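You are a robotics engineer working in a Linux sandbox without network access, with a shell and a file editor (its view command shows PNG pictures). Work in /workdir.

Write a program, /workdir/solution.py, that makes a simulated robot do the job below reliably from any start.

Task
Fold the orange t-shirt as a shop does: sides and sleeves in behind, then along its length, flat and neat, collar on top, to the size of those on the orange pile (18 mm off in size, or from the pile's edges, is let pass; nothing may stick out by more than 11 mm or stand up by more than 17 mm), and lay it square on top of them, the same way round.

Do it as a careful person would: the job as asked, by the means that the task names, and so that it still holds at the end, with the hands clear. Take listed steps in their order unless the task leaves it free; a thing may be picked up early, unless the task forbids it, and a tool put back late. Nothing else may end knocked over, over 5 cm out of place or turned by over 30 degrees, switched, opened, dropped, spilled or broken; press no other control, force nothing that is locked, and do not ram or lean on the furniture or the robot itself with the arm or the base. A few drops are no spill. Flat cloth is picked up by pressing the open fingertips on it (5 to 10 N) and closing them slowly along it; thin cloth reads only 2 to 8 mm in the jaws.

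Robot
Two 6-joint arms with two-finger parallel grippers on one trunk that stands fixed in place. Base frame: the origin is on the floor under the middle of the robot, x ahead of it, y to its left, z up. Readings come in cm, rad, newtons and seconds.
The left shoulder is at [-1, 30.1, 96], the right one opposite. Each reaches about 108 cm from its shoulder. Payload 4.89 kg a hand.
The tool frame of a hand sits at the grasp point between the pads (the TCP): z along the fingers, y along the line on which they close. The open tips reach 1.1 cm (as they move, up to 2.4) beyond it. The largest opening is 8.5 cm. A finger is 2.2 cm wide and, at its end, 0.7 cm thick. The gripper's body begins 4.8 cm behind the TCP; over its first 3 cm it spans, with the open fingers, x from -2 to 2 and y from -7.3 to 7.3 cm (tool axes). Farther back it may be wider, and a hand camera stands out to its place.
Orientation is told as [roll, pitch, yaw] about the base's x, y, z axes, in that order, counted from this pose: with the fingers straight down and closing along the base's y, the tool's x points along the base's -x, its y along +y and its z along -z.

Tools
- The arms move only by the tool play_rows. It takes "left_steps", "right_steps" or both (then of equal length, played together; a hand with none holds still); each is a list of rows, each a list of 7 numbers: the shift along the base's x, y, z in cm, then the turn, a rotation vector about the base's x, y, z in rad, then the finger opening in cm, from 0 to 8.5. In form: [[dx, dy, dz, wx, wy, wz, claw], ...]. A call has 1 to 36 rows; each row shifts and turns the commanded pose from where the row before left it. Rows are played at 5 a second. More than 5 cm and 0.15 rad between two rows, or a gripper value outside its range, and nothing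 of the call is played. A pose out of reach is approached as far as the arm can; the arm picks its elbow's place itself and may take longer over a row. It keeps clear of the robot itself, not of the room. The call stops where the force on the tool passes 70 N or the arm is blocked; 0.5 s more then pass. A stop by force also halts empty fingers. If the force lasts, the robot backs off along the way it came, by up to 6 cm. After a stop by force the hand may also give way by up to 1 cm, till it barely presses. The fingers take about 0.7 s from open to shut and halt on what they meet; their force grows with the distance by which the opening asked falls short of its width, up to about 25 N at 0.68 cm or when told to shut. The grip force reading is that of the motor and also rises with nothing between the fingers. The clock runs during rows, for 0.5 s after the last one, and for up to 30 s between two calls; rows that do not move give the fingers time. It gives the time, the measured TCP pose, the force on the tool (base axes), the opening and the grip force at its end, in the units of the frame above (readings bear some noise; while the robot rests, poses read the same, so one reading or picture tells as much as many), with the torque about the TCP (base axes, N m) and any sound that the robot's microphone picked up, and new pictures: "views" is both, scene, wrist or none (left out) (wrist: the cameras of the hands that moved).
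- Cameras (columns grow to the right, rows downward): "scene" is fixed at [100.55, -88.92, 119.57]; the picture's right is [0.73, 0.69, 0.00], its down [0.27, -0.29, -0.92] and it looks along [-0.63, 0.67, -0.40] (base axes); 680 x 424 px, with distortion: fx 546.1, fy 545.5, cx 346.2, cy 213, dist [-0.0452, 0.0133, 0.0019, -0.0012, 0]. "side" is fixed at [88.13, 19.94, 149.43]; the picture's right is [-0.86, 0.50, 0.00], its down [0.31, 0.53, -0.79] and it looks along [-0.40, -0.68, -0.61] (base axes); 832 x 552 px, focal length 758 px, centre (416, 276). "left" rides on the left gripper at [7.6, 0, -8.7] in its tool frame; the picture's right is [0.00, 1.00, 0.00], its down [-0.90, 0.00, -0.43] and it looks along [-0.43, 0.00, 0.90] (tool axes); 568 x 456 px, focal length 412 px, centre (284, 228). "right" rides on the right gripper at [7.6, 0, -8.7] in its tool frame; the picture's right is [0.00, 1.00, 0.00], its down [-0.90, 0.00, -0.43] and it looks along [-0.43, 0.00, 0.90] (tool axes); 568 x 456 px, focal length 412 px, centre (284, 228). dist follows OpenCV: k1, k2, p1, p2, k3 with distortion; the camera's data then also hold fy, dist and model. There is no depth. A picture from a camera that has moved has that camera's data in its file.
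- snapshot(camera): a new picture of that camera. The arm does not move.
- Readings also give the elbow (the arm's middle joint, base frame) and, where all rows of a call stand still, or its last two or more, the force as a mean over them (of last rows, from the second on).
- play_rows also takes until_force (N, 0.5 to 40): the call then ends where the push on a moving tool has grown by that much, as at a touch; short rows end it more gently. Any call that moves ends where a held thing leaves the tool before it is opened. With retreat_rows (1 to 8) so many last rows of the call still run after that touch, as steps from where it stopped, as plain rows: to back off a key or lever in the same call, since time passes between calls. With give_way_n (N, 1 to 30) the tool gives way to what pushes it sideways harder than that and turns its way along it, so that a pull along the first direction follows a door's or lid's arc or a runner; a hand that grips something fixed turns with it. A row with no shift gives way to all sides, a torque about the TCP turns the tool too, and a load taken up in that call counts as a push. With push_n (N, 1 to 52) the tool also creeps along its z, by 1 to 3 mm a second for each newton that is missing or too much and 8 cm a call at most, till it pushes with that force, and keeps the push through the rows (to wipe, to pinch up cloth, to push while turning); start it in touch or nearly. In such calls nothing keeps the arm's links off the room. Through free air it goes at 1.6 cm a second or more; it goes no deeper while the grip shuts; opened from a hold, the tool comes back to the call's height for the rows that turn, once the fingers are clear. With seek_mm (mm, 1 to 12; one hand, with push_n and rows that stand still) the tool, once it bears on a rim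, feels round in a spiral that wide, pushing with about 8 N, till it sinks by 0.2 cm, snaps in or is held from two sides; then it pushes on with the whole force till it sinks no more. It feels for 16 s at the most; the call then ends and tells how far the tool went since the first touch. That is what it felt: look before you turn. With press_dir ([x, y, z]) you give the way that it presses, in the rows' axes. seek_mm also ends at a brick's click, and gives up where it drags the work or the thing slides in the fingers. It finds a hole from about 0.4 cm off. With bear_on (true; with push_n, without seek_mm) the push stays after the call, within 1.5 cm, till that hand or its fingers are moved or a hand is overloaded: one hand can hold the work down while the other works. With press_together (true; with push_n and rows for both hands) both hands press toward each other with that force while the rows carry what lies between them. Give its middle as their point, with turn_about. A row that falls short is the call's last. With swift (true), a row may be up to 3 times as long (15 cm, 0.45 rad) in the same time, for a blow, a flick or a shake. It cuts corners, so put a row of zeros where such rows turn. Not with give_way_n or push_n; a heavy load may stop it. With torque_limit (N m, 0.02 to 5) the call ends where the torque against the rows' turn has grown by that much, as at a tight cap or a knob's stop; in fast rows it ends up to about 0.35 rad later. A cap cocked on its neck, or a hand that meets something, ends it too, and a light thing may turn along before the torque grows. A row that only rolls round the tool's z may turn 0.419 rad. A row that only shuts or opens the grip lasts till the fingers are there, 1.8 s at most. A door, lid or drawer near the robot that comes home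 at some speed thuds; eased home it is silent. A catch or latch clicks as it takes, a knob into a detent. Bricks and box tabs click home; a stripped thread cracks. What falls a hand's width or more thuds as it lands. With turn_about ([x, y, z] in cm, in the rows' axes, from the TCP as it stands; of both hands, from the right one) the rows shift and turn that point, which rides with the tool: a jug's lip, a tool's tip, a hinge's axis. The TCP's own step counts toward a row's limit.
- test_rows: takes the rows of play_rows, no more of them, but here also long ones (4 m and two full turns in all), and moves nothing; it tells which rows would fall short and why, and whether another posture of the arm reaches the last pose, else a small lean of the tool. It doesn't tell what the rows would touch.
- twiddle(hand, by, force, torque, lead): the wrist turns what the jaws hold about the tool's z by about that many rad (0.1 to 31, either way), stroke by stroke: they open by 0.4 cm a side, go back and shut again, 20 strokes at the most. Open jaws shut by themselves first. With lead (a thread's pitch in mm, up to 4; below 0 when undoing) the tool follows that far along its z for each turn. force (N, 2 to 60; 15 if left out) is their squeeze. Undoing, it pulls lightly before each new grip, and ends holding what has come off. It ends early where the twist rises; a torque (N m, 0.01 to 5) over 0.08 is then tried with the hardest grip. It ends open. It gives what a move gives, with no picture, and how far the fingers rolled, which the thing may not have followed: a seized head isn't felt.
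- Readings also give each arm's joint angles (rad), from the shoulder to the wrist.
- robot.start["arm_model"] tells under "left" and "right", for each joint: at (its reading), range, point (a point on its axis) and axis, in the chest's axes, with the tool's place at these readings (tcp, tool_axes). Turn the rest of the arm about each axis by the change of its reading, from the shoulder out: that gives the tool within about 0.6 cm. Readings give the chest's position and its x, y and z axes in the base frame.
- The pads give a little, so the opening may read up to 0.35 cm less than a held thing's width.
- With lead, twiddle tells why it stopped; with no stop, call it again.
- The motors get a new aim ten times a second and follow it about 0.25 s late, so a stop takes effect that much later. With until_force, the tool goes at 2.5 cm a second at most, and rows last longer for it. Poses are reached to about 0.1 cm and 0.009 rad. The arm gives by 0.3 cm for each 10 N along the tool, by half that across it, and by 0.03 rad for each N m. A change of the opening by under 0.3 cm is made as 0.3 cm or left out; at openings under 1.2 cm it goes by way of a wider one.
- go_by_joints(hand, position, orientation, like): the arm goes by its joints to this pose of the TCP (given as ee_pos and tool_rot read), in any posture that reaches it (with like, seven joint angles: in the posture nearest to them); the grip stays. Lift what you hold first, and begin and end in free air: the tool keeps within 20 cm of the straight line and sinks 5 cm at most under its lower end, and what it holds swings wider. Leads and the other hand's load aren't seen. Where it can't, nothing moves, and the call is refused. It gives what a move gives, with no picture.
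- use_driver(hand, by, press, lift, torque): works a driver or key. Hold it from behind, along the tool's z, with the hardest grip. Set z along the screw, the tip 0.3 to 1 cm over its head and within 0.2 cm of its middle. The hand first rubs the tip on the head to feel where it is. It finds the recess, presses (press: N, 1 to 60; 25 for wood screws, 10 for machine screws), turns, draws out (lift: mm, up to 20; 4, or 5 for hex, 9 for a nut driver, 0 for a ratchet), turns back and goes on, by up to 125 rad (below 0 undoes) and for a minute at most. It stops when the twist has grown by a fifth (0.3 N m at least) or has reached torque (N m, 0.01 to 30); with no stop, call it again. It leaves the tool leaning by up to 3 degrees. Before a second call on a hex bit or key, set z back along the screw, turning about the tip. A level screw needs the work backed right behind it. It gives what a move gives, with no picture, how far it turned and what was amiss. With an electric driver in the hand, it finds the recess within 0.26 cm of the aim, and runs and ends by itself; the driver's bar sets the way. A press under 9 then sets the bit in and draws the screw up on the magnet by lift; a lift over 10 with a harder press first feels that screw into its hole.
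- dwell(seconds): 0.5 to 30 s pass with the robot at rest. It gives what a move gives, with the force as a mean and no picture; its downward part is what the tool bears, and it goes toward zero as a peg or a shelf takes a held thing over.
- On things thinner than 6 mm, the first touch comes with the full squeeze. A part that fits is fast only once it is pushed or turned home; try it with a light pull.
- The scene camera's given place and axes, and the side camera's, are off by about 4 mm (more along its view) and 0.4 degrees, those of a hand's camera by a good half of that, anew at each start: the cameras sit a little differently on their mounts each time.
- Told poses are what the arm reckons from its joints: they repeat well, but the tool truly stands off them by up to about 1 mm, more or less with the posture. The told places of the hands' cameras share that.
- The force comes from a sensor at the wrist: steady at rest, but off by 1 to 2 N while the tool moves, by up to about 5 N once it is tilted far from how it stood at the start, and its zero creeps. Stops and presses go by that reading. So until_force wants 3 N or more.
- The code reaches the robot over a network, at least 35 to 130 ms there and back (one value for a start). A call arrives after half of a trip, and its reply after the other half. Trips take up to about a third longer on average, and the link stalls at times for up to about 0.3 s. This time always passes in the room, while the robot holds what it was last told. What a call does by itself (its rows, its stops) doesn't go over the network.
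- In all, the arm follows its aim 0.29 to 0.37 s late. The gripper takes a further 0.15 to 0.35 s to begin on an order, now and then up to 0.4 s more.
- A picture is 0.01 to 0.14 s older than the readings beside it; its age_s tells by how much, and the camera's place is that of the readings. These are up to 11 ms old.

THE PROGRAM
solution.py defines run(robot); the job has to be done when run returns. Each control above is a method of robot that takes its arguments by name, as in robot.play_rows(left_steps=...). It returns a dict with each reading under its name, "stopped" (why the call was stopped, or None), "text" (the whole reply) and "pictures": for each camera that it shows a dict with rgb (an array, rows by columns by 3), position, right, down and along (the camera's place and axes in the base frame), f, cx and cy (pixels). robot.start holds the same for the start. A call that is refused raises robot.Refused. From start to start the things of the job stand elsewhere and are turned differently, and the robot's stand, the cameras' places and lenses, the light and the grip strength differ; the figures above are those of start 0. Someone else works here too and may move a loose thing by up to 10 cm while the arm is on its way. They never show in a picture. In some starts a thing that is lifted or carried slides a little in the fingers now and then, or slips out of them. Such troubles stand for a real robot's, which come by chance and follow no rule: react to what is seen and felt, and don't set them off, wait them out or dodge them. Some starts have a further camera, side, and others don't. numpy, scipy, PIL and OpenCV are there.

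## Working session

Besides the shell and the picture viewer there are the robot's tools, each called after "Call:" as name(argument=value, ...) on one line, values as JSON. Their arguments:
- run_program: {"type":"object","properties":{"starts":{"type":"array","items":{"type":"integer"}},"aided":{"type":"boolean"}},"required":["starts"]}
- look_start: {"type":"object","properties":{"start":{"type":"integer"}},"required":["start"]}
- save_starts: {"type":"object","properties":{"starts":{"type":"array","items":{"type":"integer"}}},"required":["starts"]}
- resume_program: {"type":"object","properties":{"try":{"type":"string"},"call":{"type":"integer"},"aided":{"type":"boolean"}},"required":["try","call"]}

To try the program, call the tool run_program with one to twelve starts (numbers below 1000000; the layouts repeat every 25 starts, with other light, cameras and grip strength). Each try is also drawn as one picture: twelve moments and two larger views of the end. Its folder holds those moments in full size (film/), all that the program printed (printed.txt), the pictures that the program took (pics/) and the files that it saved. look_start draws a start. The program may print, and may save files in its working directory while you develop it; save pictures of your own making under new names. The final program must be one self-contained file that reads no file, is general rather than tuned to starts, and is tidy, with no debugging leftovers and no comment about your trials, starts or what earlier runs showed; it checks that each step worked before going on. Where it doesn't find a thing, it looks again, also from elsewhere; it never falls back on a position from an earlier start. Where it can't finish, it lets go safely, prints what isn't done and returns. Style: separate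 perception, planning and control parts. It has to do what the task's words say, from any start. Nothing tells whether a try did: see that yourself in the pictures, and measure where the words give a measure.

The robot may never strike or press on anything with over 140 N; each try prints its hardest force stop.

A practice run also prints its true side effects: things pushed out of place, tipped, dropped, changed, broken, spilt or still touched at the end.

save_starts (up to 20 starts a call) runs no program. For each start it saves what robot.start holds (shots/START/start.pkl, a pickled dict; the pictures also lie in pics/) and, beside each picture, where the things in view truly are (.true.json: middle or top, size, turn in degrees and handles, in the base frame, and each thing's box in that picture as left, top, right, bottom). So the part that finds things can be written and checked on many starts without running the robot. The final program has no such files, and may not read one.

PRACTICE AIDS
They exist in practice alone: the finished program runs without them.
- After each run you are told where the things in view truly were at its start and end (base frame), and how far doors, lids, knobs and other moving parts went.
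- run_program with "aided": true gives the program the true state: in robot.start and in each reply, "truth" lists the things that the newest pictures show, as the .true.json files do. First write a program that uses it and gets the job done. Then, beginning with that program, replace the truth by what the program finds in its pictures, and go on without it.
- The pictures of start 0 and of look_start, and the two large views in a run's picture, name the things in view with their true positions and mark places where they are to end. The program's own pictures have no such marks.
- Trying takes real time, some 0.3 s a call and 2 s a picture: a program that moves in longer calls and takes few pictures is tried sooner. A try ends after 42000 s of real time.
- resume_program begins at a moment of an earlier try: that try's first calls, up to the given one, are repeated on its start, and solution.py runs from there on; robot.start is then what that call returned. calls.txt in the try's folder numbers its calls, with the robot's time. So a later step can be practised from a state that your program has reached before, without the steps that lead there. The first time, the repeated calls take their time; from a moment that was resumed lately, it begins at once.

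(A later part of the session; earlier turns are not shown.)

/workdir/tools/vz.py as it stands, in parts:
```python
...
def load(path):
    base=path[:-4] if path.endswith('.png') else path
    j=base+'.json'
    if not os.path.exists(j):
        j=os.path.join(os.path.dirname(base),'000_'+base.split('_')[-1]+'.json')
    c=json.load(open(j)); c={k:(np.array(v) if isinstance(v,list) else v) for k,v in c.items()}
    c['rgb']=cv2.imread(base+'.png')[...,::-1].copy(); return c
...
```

```bash
cd /workdir && cat tools/tops.py && ls runs/006_start1 && python3 tools/tops.py 'top*' 6 300 runs/006_start0 runs/006_start1 runs/006_start3 runs/006_start4 runs/006_start8 runs/006_start17 && cat dev/e3.py | tail -40
```

```text
import sys; sys.path.insert(0,'tools')
from vz import *
# usage: tops.py pattern cols height runs...
pat,cols,h=sys.argv[1],int(sys.argv[2]),int(sys.argv[3]); ims=[]
for r in sys.argv[4:]:
    fs=sorted(f for p in pat.split(',') for f in glob.glob(f'{r}/{p}.png'))
    row=[]
    for f in fs:
        im=cv2.imread(f)[...,::-1]
        if im.shape[:2]==(448,832):
            r_,g_=im[...,0].astype(int),im[...,1].astype(int); m=(r_-g_>0.25*(r_+g_))&(r_>40)
            n,lab,st,ce=cv2.connectedComponentsWithStats(m.astype(np.uint8))
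            ok=[i for i in range(1,n) if st[i,4]>2500]
            c=int(min(ce[i,0] for i in ok)) if ok else 400
            c=int(np.clip(c-170,0,832-340)); im=im[80:440,c:c+340]
        row.append(label(im,os.path.basename(r.rstrip('/')).split('_')[1][5:]+' '+os.path.basename(f)[3:-4]))
    ims+=row
    if len(sys.argv)>5 and len(fs)>1: ims+=[np.zeros((360,340,3),np.uint8)]*(-len(row)%cols)
save('view/m.jpg',tile(ims,cols,h))
calls.txt
film
film.png
log.txt
pics
printed.txt
raw01_survey.png
raw02_lay0.png
raw03_lay2.png
raw04_diag.png
raw05_sleeves.png
raw06_hem.png
solution.py
top01_survey.png
top02_lay0.png
top03_lay2.png
top04_diag.png
top05_sleeves.png
top06_hem.png
        v = s.look('survey', 42, ys)
        cs = [points_of(m) for m in v.blobs()[:2]]
        heap, pile = sorted(cs, key=lambda c: -c.mean(0)[1])
        s.pile = pile.mean(0)
        near, far, left = table_bounds(v, heap.mean(0))
        s.near = near or 20; s.left = left or 80
        s.lane_y = (pile[:, 1].max() + 8, min(s.left - 6, pile[:, 1].max() + 76))
        s.lane_x = max(s.near + 17, 50)
        s.mid = np.mean(s.lane_y)
        s.robot.note('table', near, far, left, s.lane_y)
        return heap.mean(0)


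def run(robot):
    j = Job(Spy(robot)); a = j.arms
    heap = j.setup()
    h = 'left' if j.mid > 0 else 'right'
    a.go({other(h): (np.array([40, -36 if h == 'left' else 42, 115]), attitude())})
    a.travel({h: [j.pose(h, at_height(heap, 95), 0), j.pose(h, at_height(heap, 82), 0)]})
    a.play({h: [[0, 0, 0, 0, 0, 0, 0]] * 2})
    d = j.string_out(h, 45)
    for k in range(2):
        j.look('lay%d' % k)
        p, ax = tip_of(j.shirt(), d)
        a.go({other(h): (np.array([40, -36 if h == 'left' else 42, 115]), attitude())})
        j.pinch({h: (p, normal_of(ax))})
        d = j.string_out(h, 68)
        if k == 0: break
    j.look('lay2')
    m = j.shirt()
    (p, ax), (q, bx) = tip_of(m, [0, 1]), tip_of(m, [0, -1])
    j.pinch({'left': (p, normal_of(ax)), 'right': (q, normal_of(bx))})
    j.spread(42, 42)
    j.look('diag')
    for pair, name, ht in (((2, 3), 'sleeves', 50), ((0, 1), 'hem', 56)):
        c = sorted([j.corner(i) for i in pair], key=lambda c: -c[0][1])
        if np.linalg.norm(c[0][0] - c[1][0]) < 18 or c[0][0][1] - c[1][0][1] < 8: break
        j.pinch(dict(zip(HANDS, c)))
        j.spread(ht, 52)
        j.look(name)
```

View /workdir/view/m.jpg

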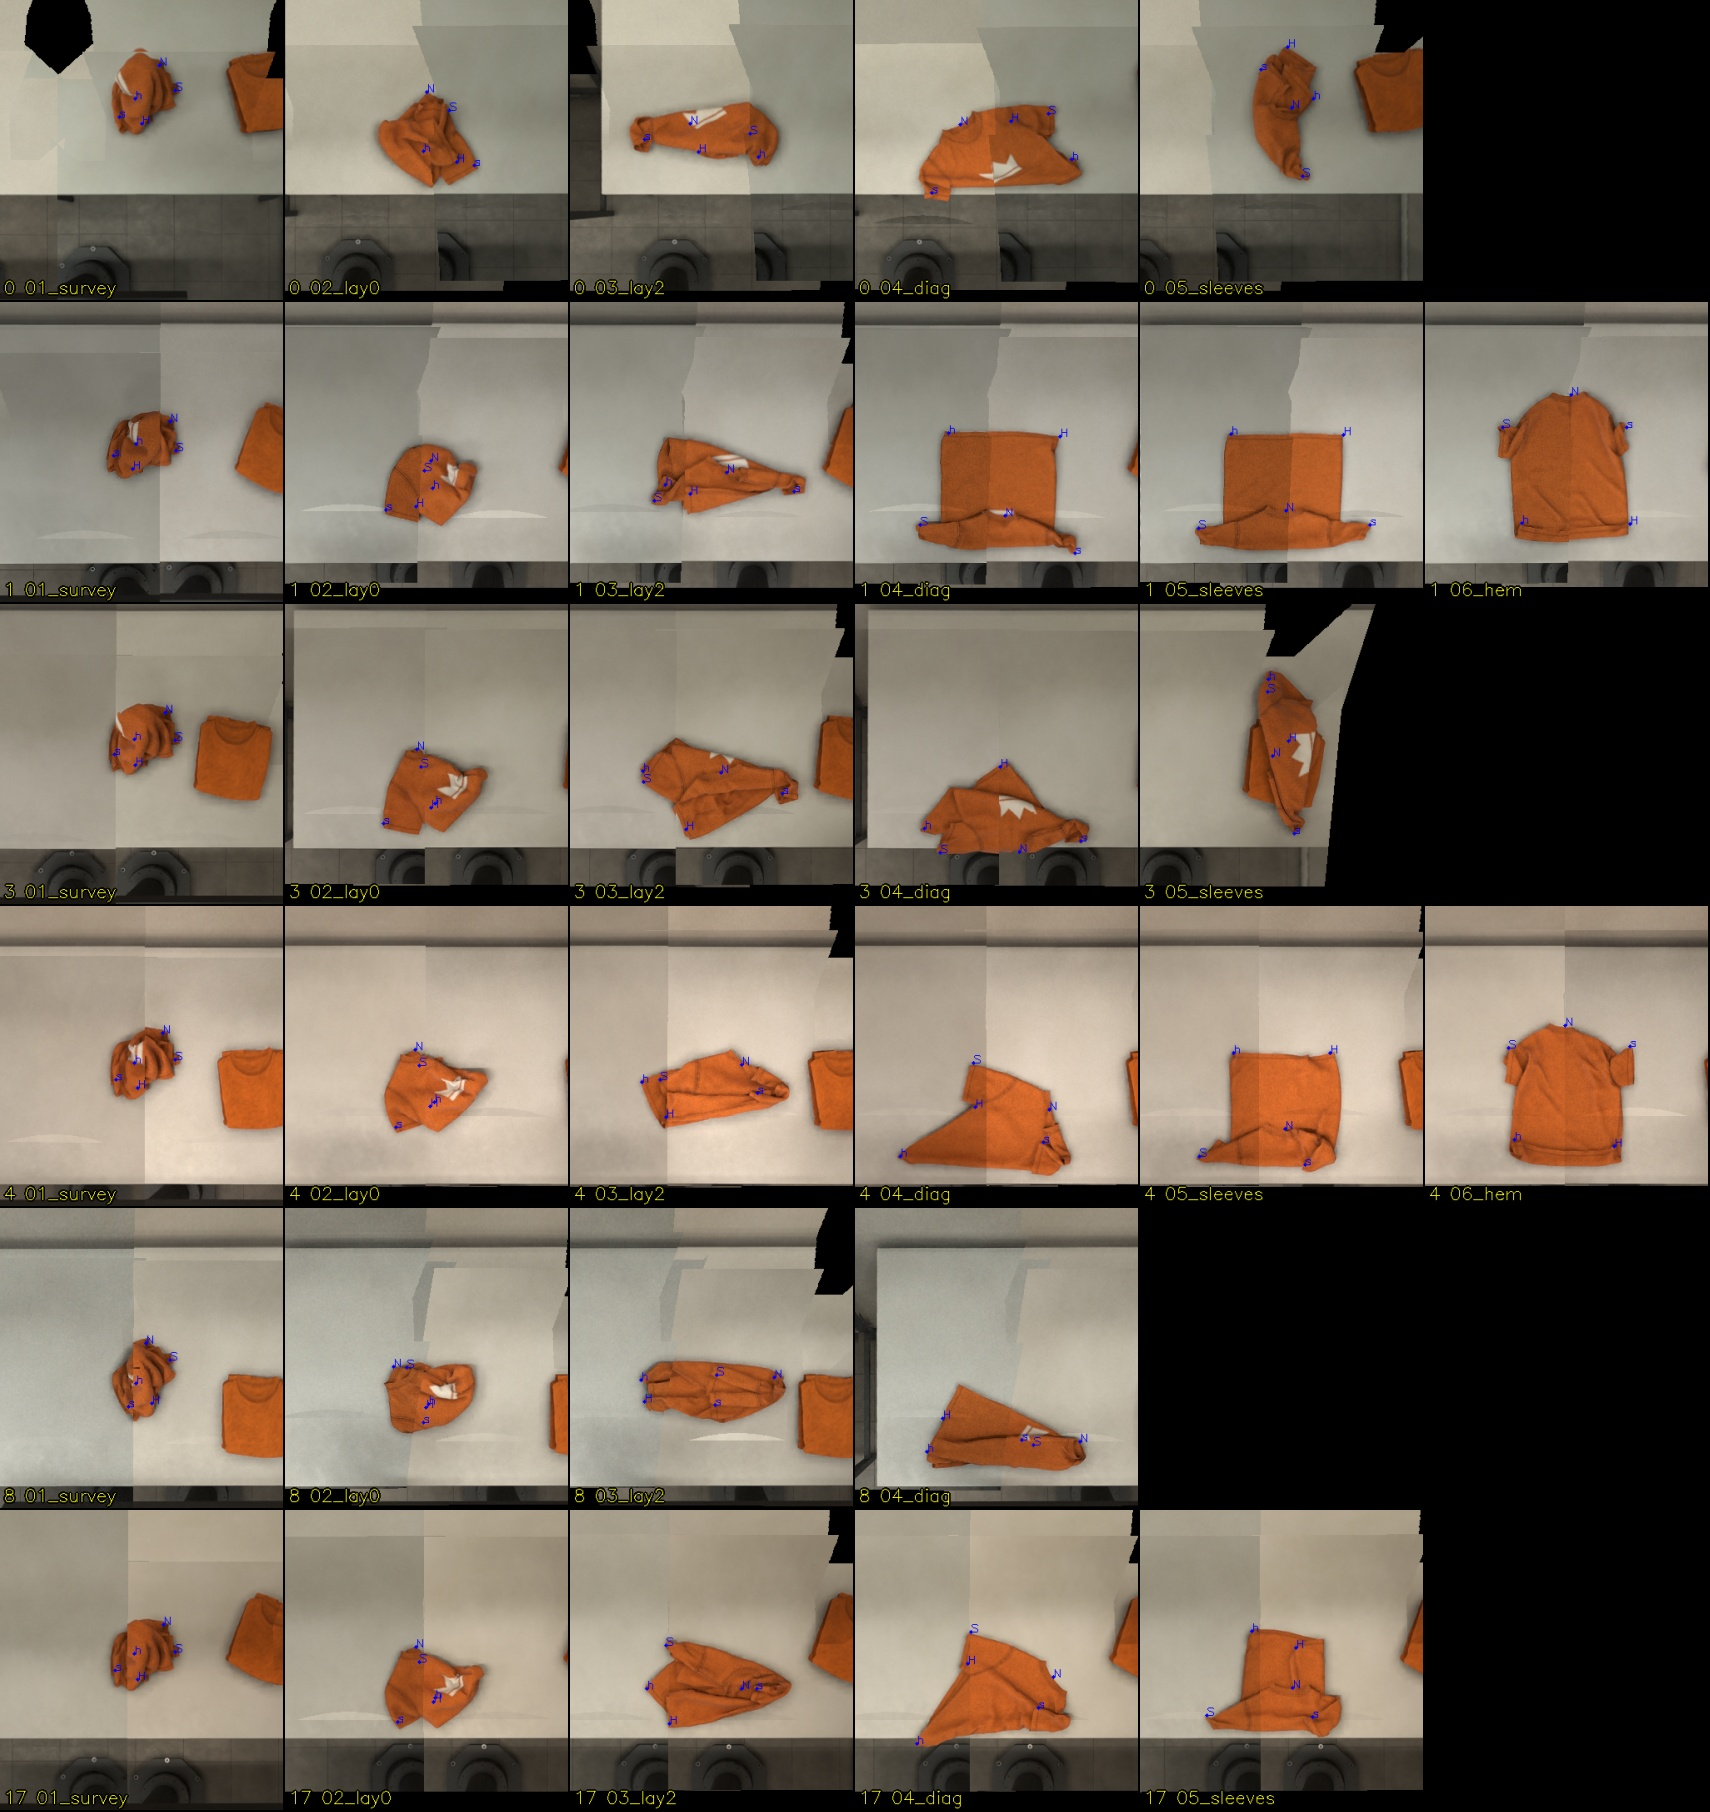

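```bash
cd /workdir && cat tools/vz.py && grep -h truth runs/006_start4/log.txt runs/006_start17/log.txt runs/006_start1/log.txt | cut -c1-260 && python3 - <<'E'
import cv2,numpy as np
ims=[]
for f in ['006_start4/top04_diag','006_start17/top04_diag','006_start4/top06_hem','006_start1/top06_hem']:
    im=cv2.imread(f'runs/{f}.png')
    r,g=im[...,2].astype(int),im[...,1].astype(int); m=(r-g>0.25*(r+g))&(r>40)
    n,lab,st,ce=cv2.connectedComponentsWithStats(m.astype(np.uint8)); ok=[i for i in range(1,n) if st[i,4]>2500]
    i=min(ok,key=lambda i:ce[i,0]); cx,cy=int(ce[i,0])//20*20,int(ce[i,1])//20*20
    c=cv2.resize(im[cy-120:cy+120,cx-120:cx+140],None,fx=3.5,fy=3.5,interpolation=cv2.INTER_CUBIC)
    for k in range(0,260,20):
        cv2.line(c,(int(k*3.5),0),(int(k*3.5),12),(0,0,0),1); cv2.putText(c,str(int(96-(cx-120+k)/4)),(int(k*3.5)+2,22),0,.4,(0,0,0),1)
        cv2.line(c,(0,int(k*3.5)),(12,int(k*3.5)),(0,0,0),1); cv2.putText(c,str(int(124-(cy-120+k)/4)),(14,int(k*3.5)+4),0,.4,(0,0,0),1)
    ims.append(c)
cv2.imwrite('view/m.jpg',np.vstack([np.hstack(ims[:2]),np.hstack(ims[2:])]))
E
```

```text
import json, numpy as np, cv2, glob, os, sys
def load(path):
    base=path[:-4] if path.endswith('.png') else path
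    j=base+'.json'
    if not os.path.exists(j):
        j=os.path.join(os.path.dirname(base),'000_'+base.split('_')[-1]+'.json')
    c=json.load(open(j)); c={k:(np.array(v) if isinstance(v,list) else v) for k,v in c.items()}
    c['rgb']=cv2.imread(base+'.png')[...,::-1].copy(); return c
def project(c,P):
    d=np.asarray(P,float)-c['position']; z=d@c['along']; x=d@c['right']/z; y=d@c['down']/z
    if 'dist' in c:
        k1,k2,p1,p2,k3=c['dist']; r2=np.minimum(x*x+y*y,2); k=1+k1*r2+k2*r2*r2
        x,y=x*k+2*p1*x*y+p2*(r2+2*x*x),y*k+p1*(r2+2*y*y)+2*p2*x*y
    return np.stack([np.where(z>0,c['f']*x+c['cx'],-1e3),c.get('fy',c['f'])*y+c['cy']],-1)
def ortho(c,z=74,xr=(20,130),yr=(-110,90),ppc=5):
    X,Y=np.meshgrid(xr[1]-np.arange(int((xr[1]-xr[0])*ppc))/ppc,yr[1]-np.arange(int((yr[1]-yr[0])*ppc))/ppc,indexing='ij')
    uv=project(c,np.stack([X,Y,np.full_like(X,z)],-1)).astype(np.float32)
    return cv2.remap(c['rgb'],uv[...,0],uv[...,1],cv2.INTER_LINEAR)
def grid(im,xr,yr,ppc,step=10):
    im=im.copy(); ov=im.copy()
    for x in range(int(np.ceil(xr[0]/step))*step,int(xr[1])+1,step):
        r=int(round((xr[1]-x)*ppc)); cv2.line(ov,(0,r),(im.shape[1],r),(0,255,255),1); cv2.putText(im,str(x),(0,r-2),0,.4,(0,255,255),1);cv2.putText(ov,str(x),(0,r-2),0,.4,(0,255,255),1)
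    for y in range(int(np.ceil(yr[0]/step))*step,int(yr[1])+1,step):
        r=int(round((yr[1]-y)*ppc)); cv2.line(ov,(r,0),(r,im.shape[0]),(0,255,255),1); cv2.putText(im,str(y),(r+2,12),0,.4,(0,255,255),1);cv2.putText(ov,str(y),(r+2,12),0,.4,(0,255,255),1)
    return cv2.addWeighted(im,.75,ov,.25,0)
def save(p,im): cv2.imwrite(p,np.ascontiguousarray(im[...,::-1]))
def tile(ims,cols,h=None):
    if h: ims=[cv2.resize(i,(int(i.shape[1]*h/i.shape[0]),h),interpolation=cv2.INTER_AREA) for i in ims]
    rows=[]
    for i in range(0,len(ims),cols):
        r=ims[i:i+cols]; H=max(a.shape[0] for a in r)
        rows.append(np.hstack([np.pad(a,((0,H-a.shape[0]),(0,2),(0,0))) for a in r]))
    W=max(r.shape[1] for r in rows)
    return np.vstack([np.pad(r,((0,2),(0,W-r.shape[1]),(0,0))) for r in rows])
def label(im,t):
    im=np.ascontiguousarray(im); cv2.putText(im,t,(4,im.shape[0]-8),0,.7,(0,0,0),4); cv2.putText(im,t,(4,im.shape[0]-8),0,.7,(255,255,0),1); return im
if __name__=='__main__':
    run=sys.argv[1]; cols=int(sys.argv[2]); h=int(sys.argv[3]); pats=sys.argv[4:] or ['*']
    fs=sorted(set(f for p in pats for f in glob.glob(f'{run}/pics/{p}.png')))
    fs=[f for f in fs if not os.path.basename(f).startswith('000')]
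    save('view/m.jpg',tile([label(cv2.imread(f)[...,::-1],os.path.basename(f)[:-4]) for f in fs],cols,h))
  truth survey {'own_corners': [[49.4, -3.3, 74.2], [57.1, -2.3, 74.1], [58.0, -14.6, 74.1], [52.1, 3.3, 74.3]], 'neck': [66.1, -10.7, 74.2], 'top_z': 86.8, 'lies_open': 0.17}
  truth lay0 {'own_corners': [[43.9, 13.3, 74.2], [45.2, 11.9, 78.1], [56.2, 16.4, 74.1], [37.8, 23.6, 74.1]], 'neck': [61.1, 17.7, 74.2], 'top_z': 80.6, 'lies_open': 0.29}
  truth lay2 {'own_corners': [[40.8, 15.3, 76.5], [51.2, 22.5, 74.2], [52.0, 17.1, 75.1], [48.0, -12.3, 76.7]], 'neck': [56.6, -7.5, 75.9], 'top_z': 79.5, 'lies_open': 0.36}
  truth diag {'own_corners': [[43.8, 17.9, 74.2], [29.0, 40.4, 74.2], [56.9, 18.5, 74.6], [33.3, -2.4, 75.8]], 'neck': [43.1, -4.2, 75.6], 'top_z': 78.7, 'lies_open': 0.54}
  truth sleeves {'own_corners': [[60.0, -6.7, 74.2], [60.1, 22.3, 75.8], [29.1, 32.6, 75.1], [26.6, 0.8, 77.5]], 'neck': [37.3, 6.8, 74.6], 'top_z': 79.6, 'lies_open': 0.63}
  truth hem {'own_corners': [[32.0, -0.2, 74.7], [34.0, 29.8, 75.3], [61.4, 31.6, 75.9], [62.0, -4.9, 74.1]], 'neck': [68.3, 14.4, 74.2], 'top_z': 77.7, 'lies_open': 0.74}
  truth survey {'own_corners': [[53.2, -1.7, 74.2], [61.0, -0.8, 74.1], [61.6, -13.1, 74.1], [56.1, 4.9, 74.3]], 'neck': [69.8, -9.4, 74.2], 'top_z': 86.8, 'lies_open': 0.17}
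  truth lay0 {'own_corners': [[46.4, 10.8, 74.2], [47.7, 10.3, 78.8], [58.6, 15.0, 74.1], [40.4, 21.4, 74.4]], 'neck': [63.1, 16.1, 74.2], 'top_z': 81.1, 'lies_open': 0.28}
  truth lay2 {'own_corners': [[39.9, 13.5, 74.2], [50.5, 20.2, 74.2], [63.6, 14.4, 76.3], [50.6, -12.8, 77.5]], 'neck': [50.6, -8.2, 74.8], 'top_z': 79.3, 'lies_open': 0.4}
  truth diag {'own_corners': [[58.0, 14.2, 74.2], [34.0, 29.4, 72.0], [67.4, 13.3, 74.9], [44.8, -7.0, 77.6]], 'neck': [54.1, -11.5, 74.2], 'top_z': 78.7, 'lies_open': 0.51}
  truth sleeves {'own_corners': [[62.8, 3.1, 74.7], [67.7, 16.3, 74.2], [42.5, 29.7, 75.7], [42.0, -1.9, 77.7]], 'neck': [50.7, 4.0, 75.4], 'top_z': 78.7, 'lies_open': 0.47}
  truth survey {'own_corners': [[53.9, 9.4, 74.2], [61.6, 8.5, 74.1], [59.4, -3.6, 74.1], [58.1, 15.2, 74.3]], 'neck': [68.2, -1.8, 74.2], 'top_z': 86.8, 'lies_open': 0.17}
  truth lay0 {'own_corners': [[42.7, 21.5, 74.2], [48.2, 16.6, 76.3], [53.6, 19.1, 74.1], [41.7, 30.4, 74.8]], 'neck': [56.6, 17.1, 74.1], 'top_z': 81.9, 'lies_open': 0.27}
  truth lay2 {'own_corners': [[46.4, 18.5, 77.6], [49.3, 26.0, 74.2], [44.6, 29.3, 75.8], [47.3, -12.7, 76.6]], 'neck': [53.0, 7.4, 77.1], 'top_z': 78.4, 'lies_open': 0.35}
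  truth diag {'own_corners': [[63.7, -1.0, 74.3], [64.8, 32.4, 74.4], [37.3, 41.0, 75.2], [28.7, -5.5, 75.9]], 'neck': [39.9, 15.6, 74.6], 'top_z': 78.3, 'lies_open': 0.7}
  truth sleeves {'own_corners': [[64.2, 4.2, 74.3], [64.5, 38.0, 74.2], [36.2, 47.8, 75.4], [37.2, -3.7, 74.7]], 'neck': [41.4, 21.6, 74.6], 'top_z': 76.5, 'lies_open': 0.71}
  truth hem {'own_corners': [[37.6, 2.5, 75.4], [37.8, 35.1, 75.2], [66.4, 40.8, 74.2], [66.6, 3.5, 75.1]], 'neck': [76.2, 20.3, 74.2], 'top_z': 77.8, 'lies_open': 0.77}Traceback (most recent call last):
  File "<stdin>", line 13, in <module>
    return _nx.concatenate(arrs, 1, dtype=dtype, casting=casting)
           ~~~~~~~~~~~~~~~^^^^^^^^^^^^^^^^^^^^^^^^^^^^^^^^^^^^^^^
ValueError: all the input array dimensions except for the concatenation axis must match exactly, but along dimension 0, the array at index 0 has size 798 and the array at index 1 has size 840
```

View /workdir/view/m.jpg

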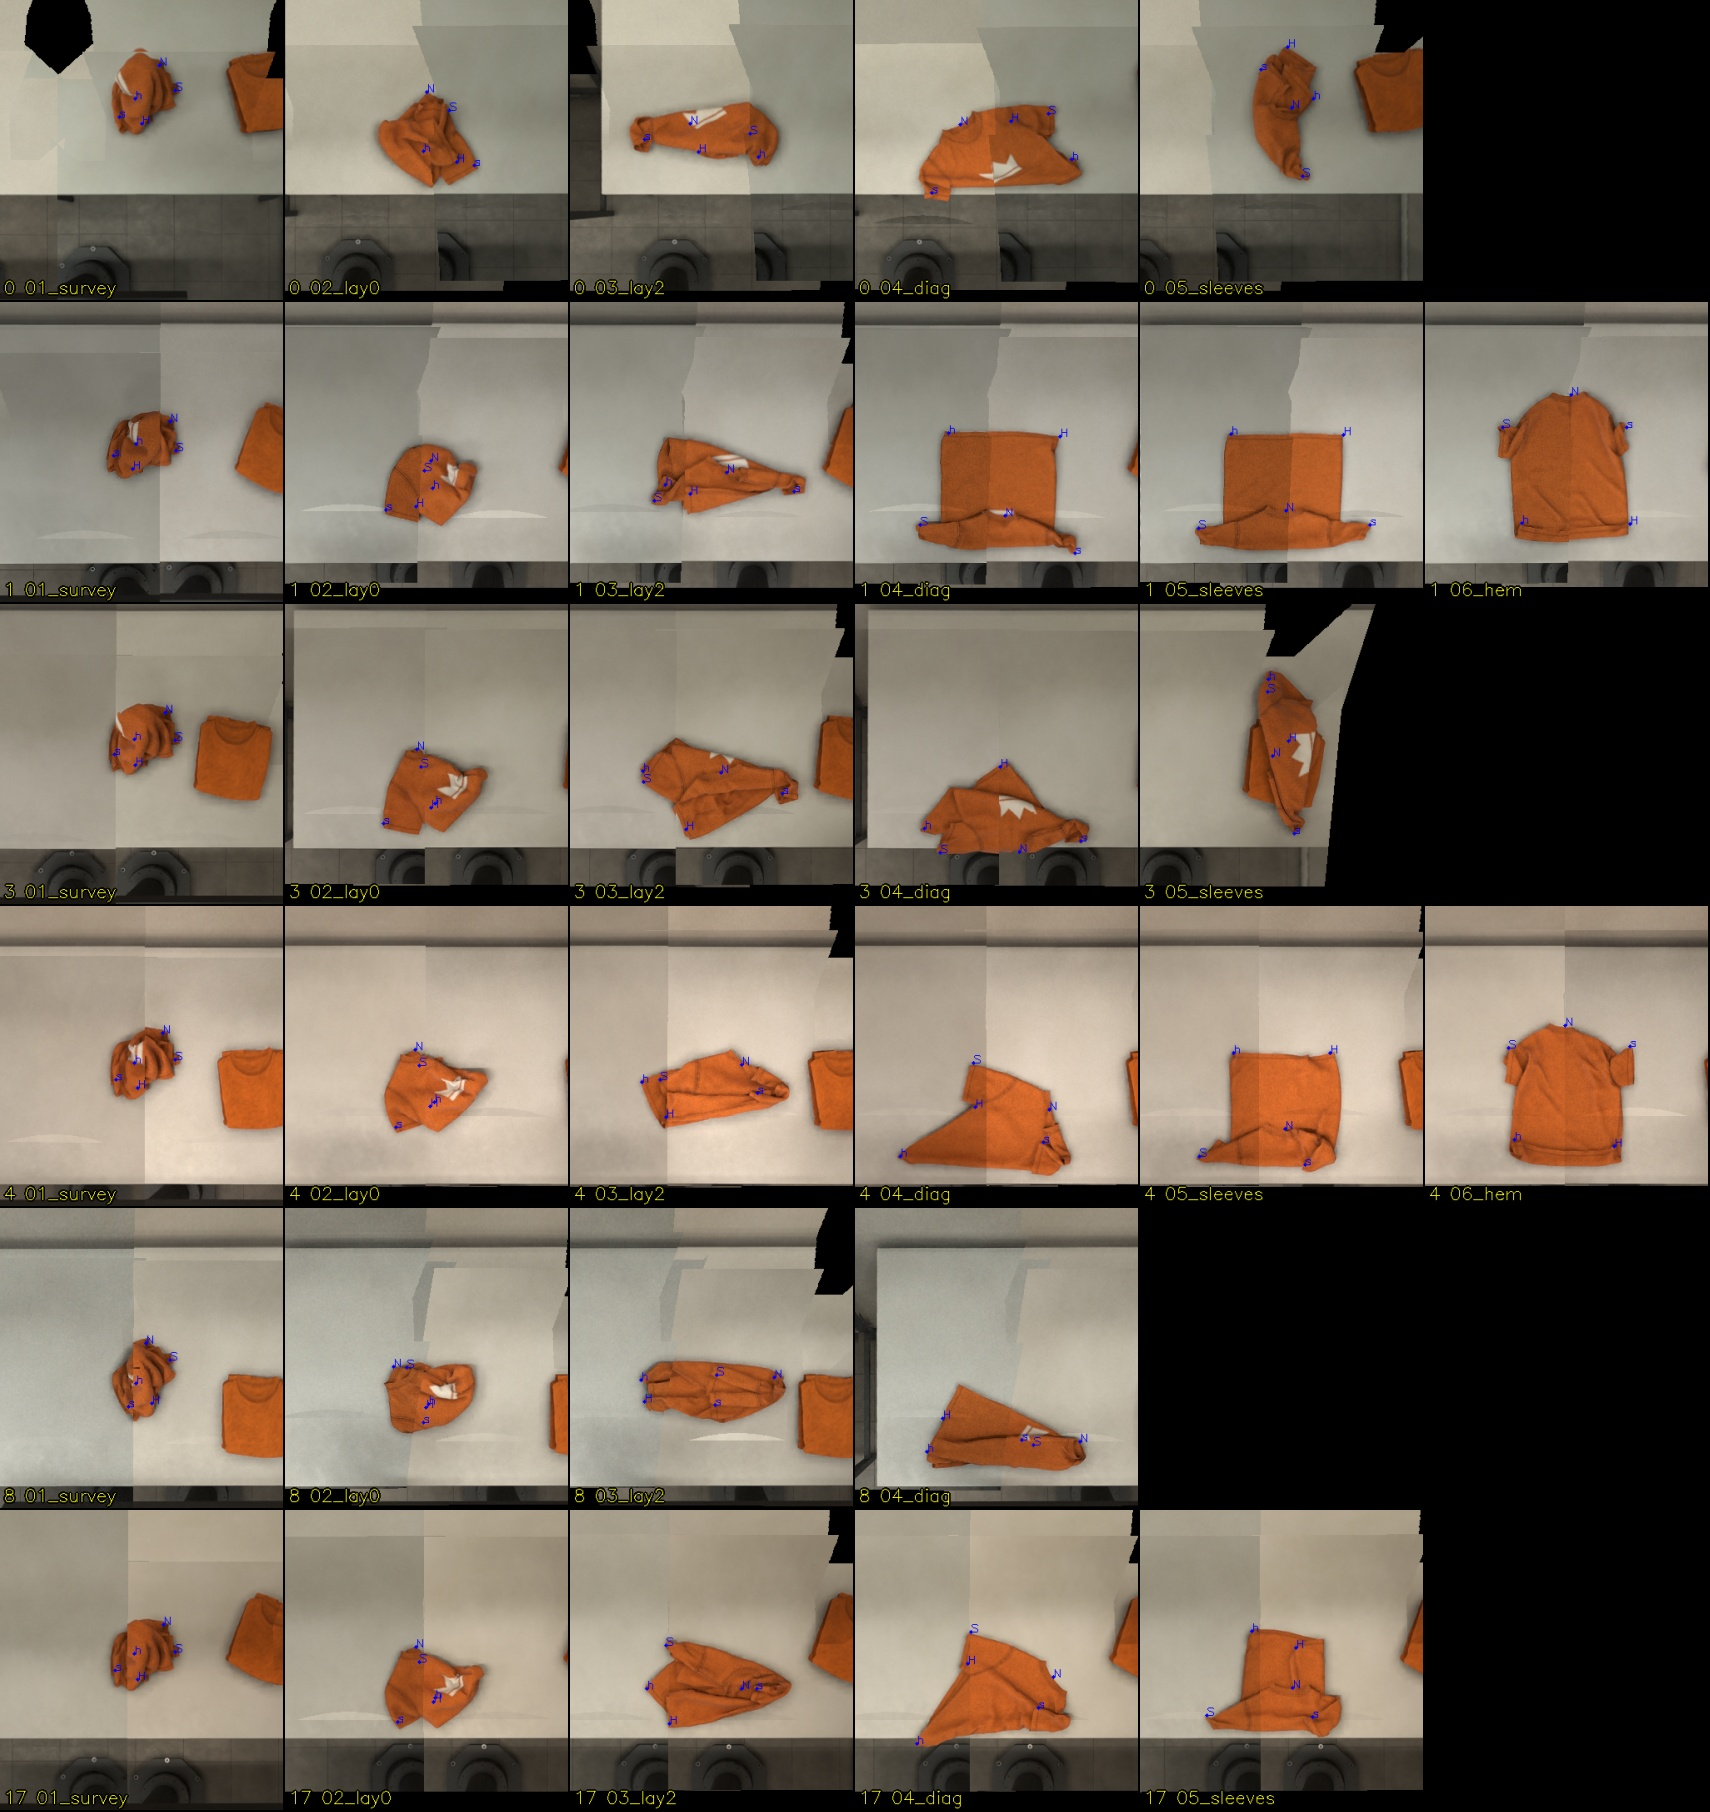

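```bash
cd /workdir && python3 - <<'E'
import cv2,numpy as np
ims=[]
for f in ['006_start4/top04_diag','006_start17/top04_diag','006_start4/top06_hem','006_start0/top04_diag']:
    im=np.pad(cv2.imread(f'runs/{f}.png'),((0,100),(0,0),(0,0)))
    r,g=im[...,2].astype(int),im[...,1].astype(int); m=(r-g>0.25*(r+g))&(r>40)
    n,lab,st,ce=cv2.connectedComponentsWithStats(m.astype(np.uint8)); ok=[i for i in range(1,n) if st[i,4]>2500]
    i=min(ok,key=lambda i:ce[i,0]); cx,cy=int(ce[i,0])//20*20+4,int(ce[i,1])//20*20+16
    c=cv2.resize(im[cy-120:cy+120,cx-120:cx+140],None,fx=3,fy=3,interpolation=cv2.INTER_CUBIC)
    for k in range(0,260,20):
        cv2.line(c,(int(k*3),0),(int(k*3),12),(0,0,0),1); cv2.putText(c,str(int(96-(cx-120+k)/4)),(int(k*3)+2,22),0,.4,(0,0,0),1)
        cv2.line(c,(0,int(k*3)),(12,int(k*3)),(0,0,0),1); cv2.putText(c,str(int(124-(cy-120+k)/4)),(14,int(k*3)+4),0,.4,(0,0,0),1)
    ims.append(c)
cv2.imwrite('view/m.jpg',np.vstack([np.hstack(ims[:2]),np.hstack(ims[2:])]))
E
```

```text
(no output)
```

View /workdir/view/m.jpg

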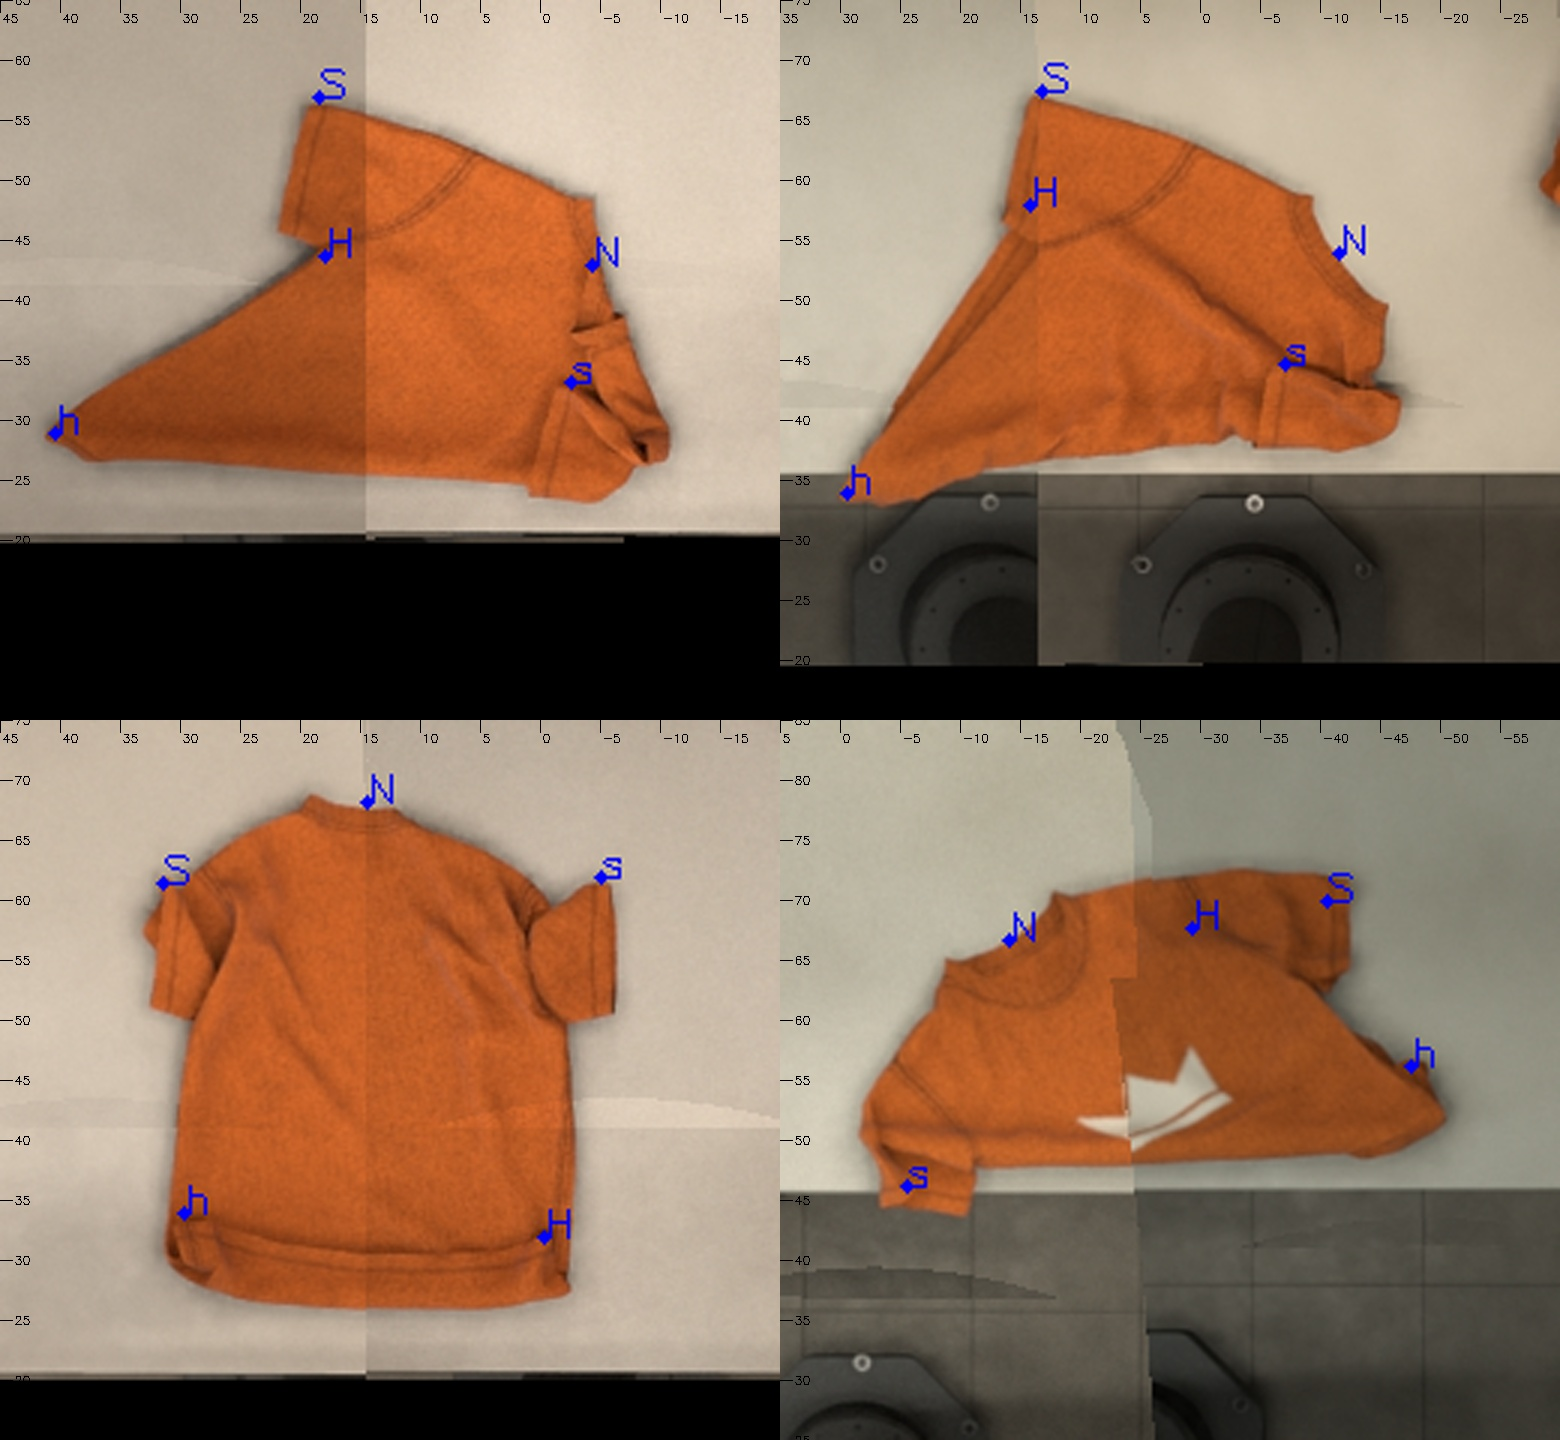

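```bash
cd /workdir && python3 - <<'E'
import json,glob,pickle,numpy as np
for s in range(25):
    seen={}
    for f in glob.glob(f'shots/{s}/**/*.true.json',recursive=True):
        t=json.load(open(f)); t=t if isinstance(t,list) else t.get('things',t)
        for o in t: seen[o['name']]=o
    if s==0:
        for o in seen.values(): print({k:v for k,v in o.items() if k!='box'})
    st=pickle.load(open(f'shots/{s}/start.pkl','rb'))
    print(s,[(n[:14],np.round(o.get('middle',o.get('top',[0,0]))[:2]).astype(int).tolist(),o.get('turn',o.get('yaw_deg'))) for n,o in seen.items() if 'orange' in n or 'table' in n or 'pile' in n], np.round(st['left_ee_pos']).astype(int),np.round(st['right_ee_pos']).astype(int),'side' in st['pictures'])
E
```

```text
{'name': 'orange t-shirt', 'centre': [75.2, -42.0, 77.5], 'corners': [[64.1, -35.6, 74.4], [72.7, -52.1, 74.6], [85.7, -48.0, 74.7], [78.8, -33.4, 75.0]], 'top_z': 86.8, 'own_corners': [[67.1, -41.8, 74.2], [74.6, -39.8, 74.1], [77.1, -51.8, 74.1], [68.9, -34.9, 74.3]], 'lies_open': 0.17, 'neck': [84.6, -47.0, 74.2]}
0 [('orange t-shirt', [0, 0], None)] [ 56  -3 105] [ 37 -53 108] True
1 [('orange t-shirt', [0, 0], None), ('folded orange ', [0, 0], None)] [ 58  24 111] [ 66 -21 101] True
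2 [('orange t-shirt', [0, 0], None), ('folded orange ', [0, 0], None)] [ 52  41 102] [ 54 -17 110] True
3 [('orange t-shirt', [0, 0], None), ('folded orange ', [0, 0], None)] [ 52  22 107] [ 55 -26 107] True
4 [('orange t-shirt', [0, 0], None), ('folded orange ', [0, 0], None)] [ 53  19 101] [ 56 -31 105] True
5 [('orange t-shirt', [0, 0], None), ('folded orange ', [0, 0], None)] [ 64  39 109] [ 58 -14 108] True
6 [('orange t-shirt', [0, 0], None), ('folded orange ', [0, 0], None)] [ 65  45 107] [ 65 -20 103] True
7 [('orange t-shirt', [0, 0], None), ('folded orange ', [0, 0], None)] [ 56  56 106] [ 47  -4 110] True
8 [('orange t-shirt', [0, 0], None), ('folded orange ', [0, 0], None)] [ 51  42 109] [ 55  -9 105] True
9 [('orange t-shirt', [0, 0], None), ('folded orange ', [0, 0], None)] [ 56  46 103] [ 56  -6 107] True
10 [('orange t-shirt', [0, 0], None), ('folded orange ', [0, 0], None)] [ 57  23 110] [ 53 -17 109] True
11 [('orange t-shirt', [0, 0], None), ('folded orange ', [0, 0], None)] [ 60  32 111] [ 54 -14 104] True
12 [('orange t-shirt', [0, 0], None), ('folded orange ', [0, 0], None)] [ 45  39 107] [ 56  -5 109] True
13 [('orange t-shirt', [0, 0], None), ('folded orange ', [0, 0], None)] [ 68  29 107] [ 53 -19 110] True
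14 [('orange t-shirt', [0, 0], None), ('folded orange ', [0, 0], None)] [ 63  33 107] [ 56 -24 109] True
15 [('orange t-shirt', [0, 0], None), ('folded orange ', [0, 0], None)] [ 53  17 105] [ 51 -24 109] True
16 [('orange t-shirt', [0, 0], None), ('folded orange ', [0, 0], None)] [ 62  20 102] [ 58 -29 104] True
17 [('orange t-shirt', [0, 0], None), ('folded orange ', [0, 0], None)] [ 63  23 109] [ 52 -20 107] True
18 [('orange t-shirt', [0, 0], None), ('folded orange ', [0, 0], None)] [ 47  30 110] [ 52 -21 111] True
19 [('orange t-shirt', [0, 0], None), ('folded orange ', [0, 0], None)] [ 52  20 111] [ 58 -33 107] True
20 [('orange t-shirt', [0, 0], None), ('folded orange ', [0, 0], None)] [ 66  20 104] [ 68 -37 108] True
21 [('orange t-shirt', [0, 0], None), ('folded orange ', [0, 0], None)] [ 53  19 107] [ 66 -31 109] True
22 [('orange t-shirt', [0, 0], None), ('folded orange ', [0, 0], None)] [ 54  26 103] [ 69 -30 104] True
23 [('orange t-shirt', [0, 0], None), ('folded orange ', [0, 0], None)] [ 54  15 107] [ 53 -35 105] True
24 [('orange t-shirt', [0, 0], None), ('folded orange ', [0, 0], None)] [ 58  35 105] [ 54 -14 103] True
```

```bash
cd /workdir && cat > tools/layouts.py <<'E'
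import json,glob,pickle,numpy as np,sys,cv2
sys.path.insert(0,'tools'); from vz import *
out={}
for s in range(25):
    seen={}
    for f in glob.glob(f'shots/{s}/**/*.true.json',recursive=True):
        t=json.load(open(f)); t=t if isinstance(t,list) else t.get('things',t)
        for o in t: seen[o['name']+str(round(o.get('centre',[0,0,0])[2]))]=o
    if s==1:
        for o in seen.values(): print({k:v for k,v in o.items() if k!='box'})
    P=[o for n,o in seen.items() if 'folded' in n and 'orange' in n]; H=[o for n,o in seen.items() if n.startswith('orange t')]
    print(s,'heap',H[0]['centre'][:2],'pile',[(o['centre'],[v for k,v in o.items() if 'yaw' in k or 'turn' in k]) for o in P])
E
python3 tools/layouts.py; grep -h table runs/00[56]*/log.txt | head -20
```

```text
0 heap [75.2, -42.0] pile []
{'name': 'orange t-shirt', 'centre': [61.3, 6.3, 77.5], 'corners': [[53.4, 16.3, 74.4], [58.6, -4.7, 74.3], [68.8, -3.2, 74.7], [66.4, 14.0, 75.2]], 'top_z': 86.8, 'own_corners': [[53.9, 9.4, 74.2], [61.6, 8.5, 74.1], [59.4, -3.6, 74.1], [58.1, 15.2, 74.3]], 'lies_open': 0.17, 'neck': [68.2, -1.8, 74.2]}
{'name': 'folded orange t-shirt', 'centre': [59.0, -34.4, 77.1], 'size': [21.5, 24.4, 2.1], 'yaw': -112.0, 'tilt': 0, 'foot_top_z': [76.1, 78.1]}
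{'name': 'folded orange t-shirt', 'centre': [60.0, -34.1, 75.0], 'size': [21.5, 24.4, 2.1], 'yaw': -115.0, 'tilt': 0, 'foot_top_z': [73.8, 76.2]}
1 heap [61.3, 6.3] pile [([59.0, -34.4, 77.1], [-112.0]), ([60.0, -34.1, 75.0], [-115.0])]
2 heap [52.3, 17.0] pile [([55.5, -30.7, 77.1], [-73.0]), ([56.5, -29.4, 75.0], [-75.0])]
3 heap [63.6, -10.3] pile [([57.2, -37.0, 77.1], [-99.0]), ([58.2, -37.4, 75.0], [-101.0])]
4 heap [57.4, -4.6] pile [([49.4, -38.6, 77.1], [-85.0]), ([50.7, -37.8, 75.0], [-88.0])]
5 heap [53.8, 8.0] pile [([49.9, -28.7, 77.1], [-80.0]), ([51.1, -27.5, 75.0], [-83.0])]
6 heap [77.6, 9.6] pile [([82.6, -29.9, 77.1], [-84.0]), ([83.8, -29.0, 75.0], [-87.0])]
7 heap [52.0, 10.2] pile [([50.9, -16.0, 77.1], [-117.0]), ([51.9, -15.5, 75.0], [-120.0])]
8 heap [53.0, 13.8] pile [([41.6, -20.6, 77.1], [-92.0]), ([42.5, -20.5, 75.0], [-95.0])]
9 heap [61.1, 13.0] pile [([65.1, -18.1, 77.1], [-109.0]), ([66.1, -18.0, 75.0], [-111.0])]
10 heap [60.8, 2.9] pile [([58.0, -24.1, 77.1], [-68.0]), ([58.8, -23.1, 75.0], [-70.0])]
11 heap [63.2, 9.9] pile [([56.5, -23.6, 77.1], [-93.0]), ([57.4, -23.6, 75.0], [-95.0])]
12 heap [78.1, 22.9] pile [([80.7, -10.3, 77.1], [-65.0]), ([81.5, -9.4, 75.0], [-67.0])]
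13 heap [60.9, -5.1] pile [([56.1, -29.5, 77.1], [-100.0]), ([57.1, -29.9, 75.0], [-103.0])]
14 heap [58.5, -2.4] pile [([52.0, -32.1, 77.1], [-61.0]), ([52.6, -31.3, 75.0], [-64.0])]
15 heap [55.7, -5.2] pile [([50.7, -39.7, 77.1], [-87.0]), ([51.8, -39.1, 75.0], [-89.0])]
16 heap [70.0, 2.9] pile [([55.4, -34.8, 77.1], [-109.0]), ([56.4, -34.6, 75.0], [-112.0])]
17 heap [61.2, -3.1] pile [([64.8, -41.2, 77.1], [-113.0]), ([65.8, -40.8, 75.0], [-115.0])]
18 heap [62.1, 1.6] pile [([52.2, -33.2, 77.1], [-75.0]), ([53.2, -31.9, 75.0], [-77.0])]
19 heap [54.4, -9.5] pile [([48.5, -36.8, 77.1], [-90.0]), ([49.4, -36.5, 75.0], [-93.0])]
20 heap [62.0, -2.5] pile [([58.0, -30.3, 77.1], [-106.0]), ([58.9, -30.4, 75.0], [-109.0])]
21 heap [64.3, -7.8] pile [([65.4, -46.0, 77.1], [-98.0]), ([66.3, -46.4, 75.0], [-100.0])]
22 heap [59.7, -5.4] pile [([62.5, -41.4, 77.1], [-109.0]), ([63.5, -41.3, 75.0], [-112.0])]
23 heap [66.6, -14.4] pile [([64.7, -45.4, 77.1], [-71.0]), ([65.6, -44.2, 75.0], [-74.0])]
24 heap [52.2, 9.2] pile [([46.7, -22.4, 77.1], [-98.0]), ([47.6, -22.8, 75.0], [-100.0])]
table 45.75 117.0 20.25 (np.float64(-59.25), np.float64(8.75))
table 25.75 97.5 65.5 (np.float64(-13.25), np.float64(54.75))
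table 35.5 106.75 59.75 (np.float64(-20.25), np.float64(47.75))
table 30.75 102.0 55.0 (np.float64(-17.75), np.float64(49.0))
table 20.5 91.75 59.75 (np.float64(-19.25), np.float64(48.75))
table 20.75 92.0 69.75 (np.float64(-2.0), np.float64(63.75))
```

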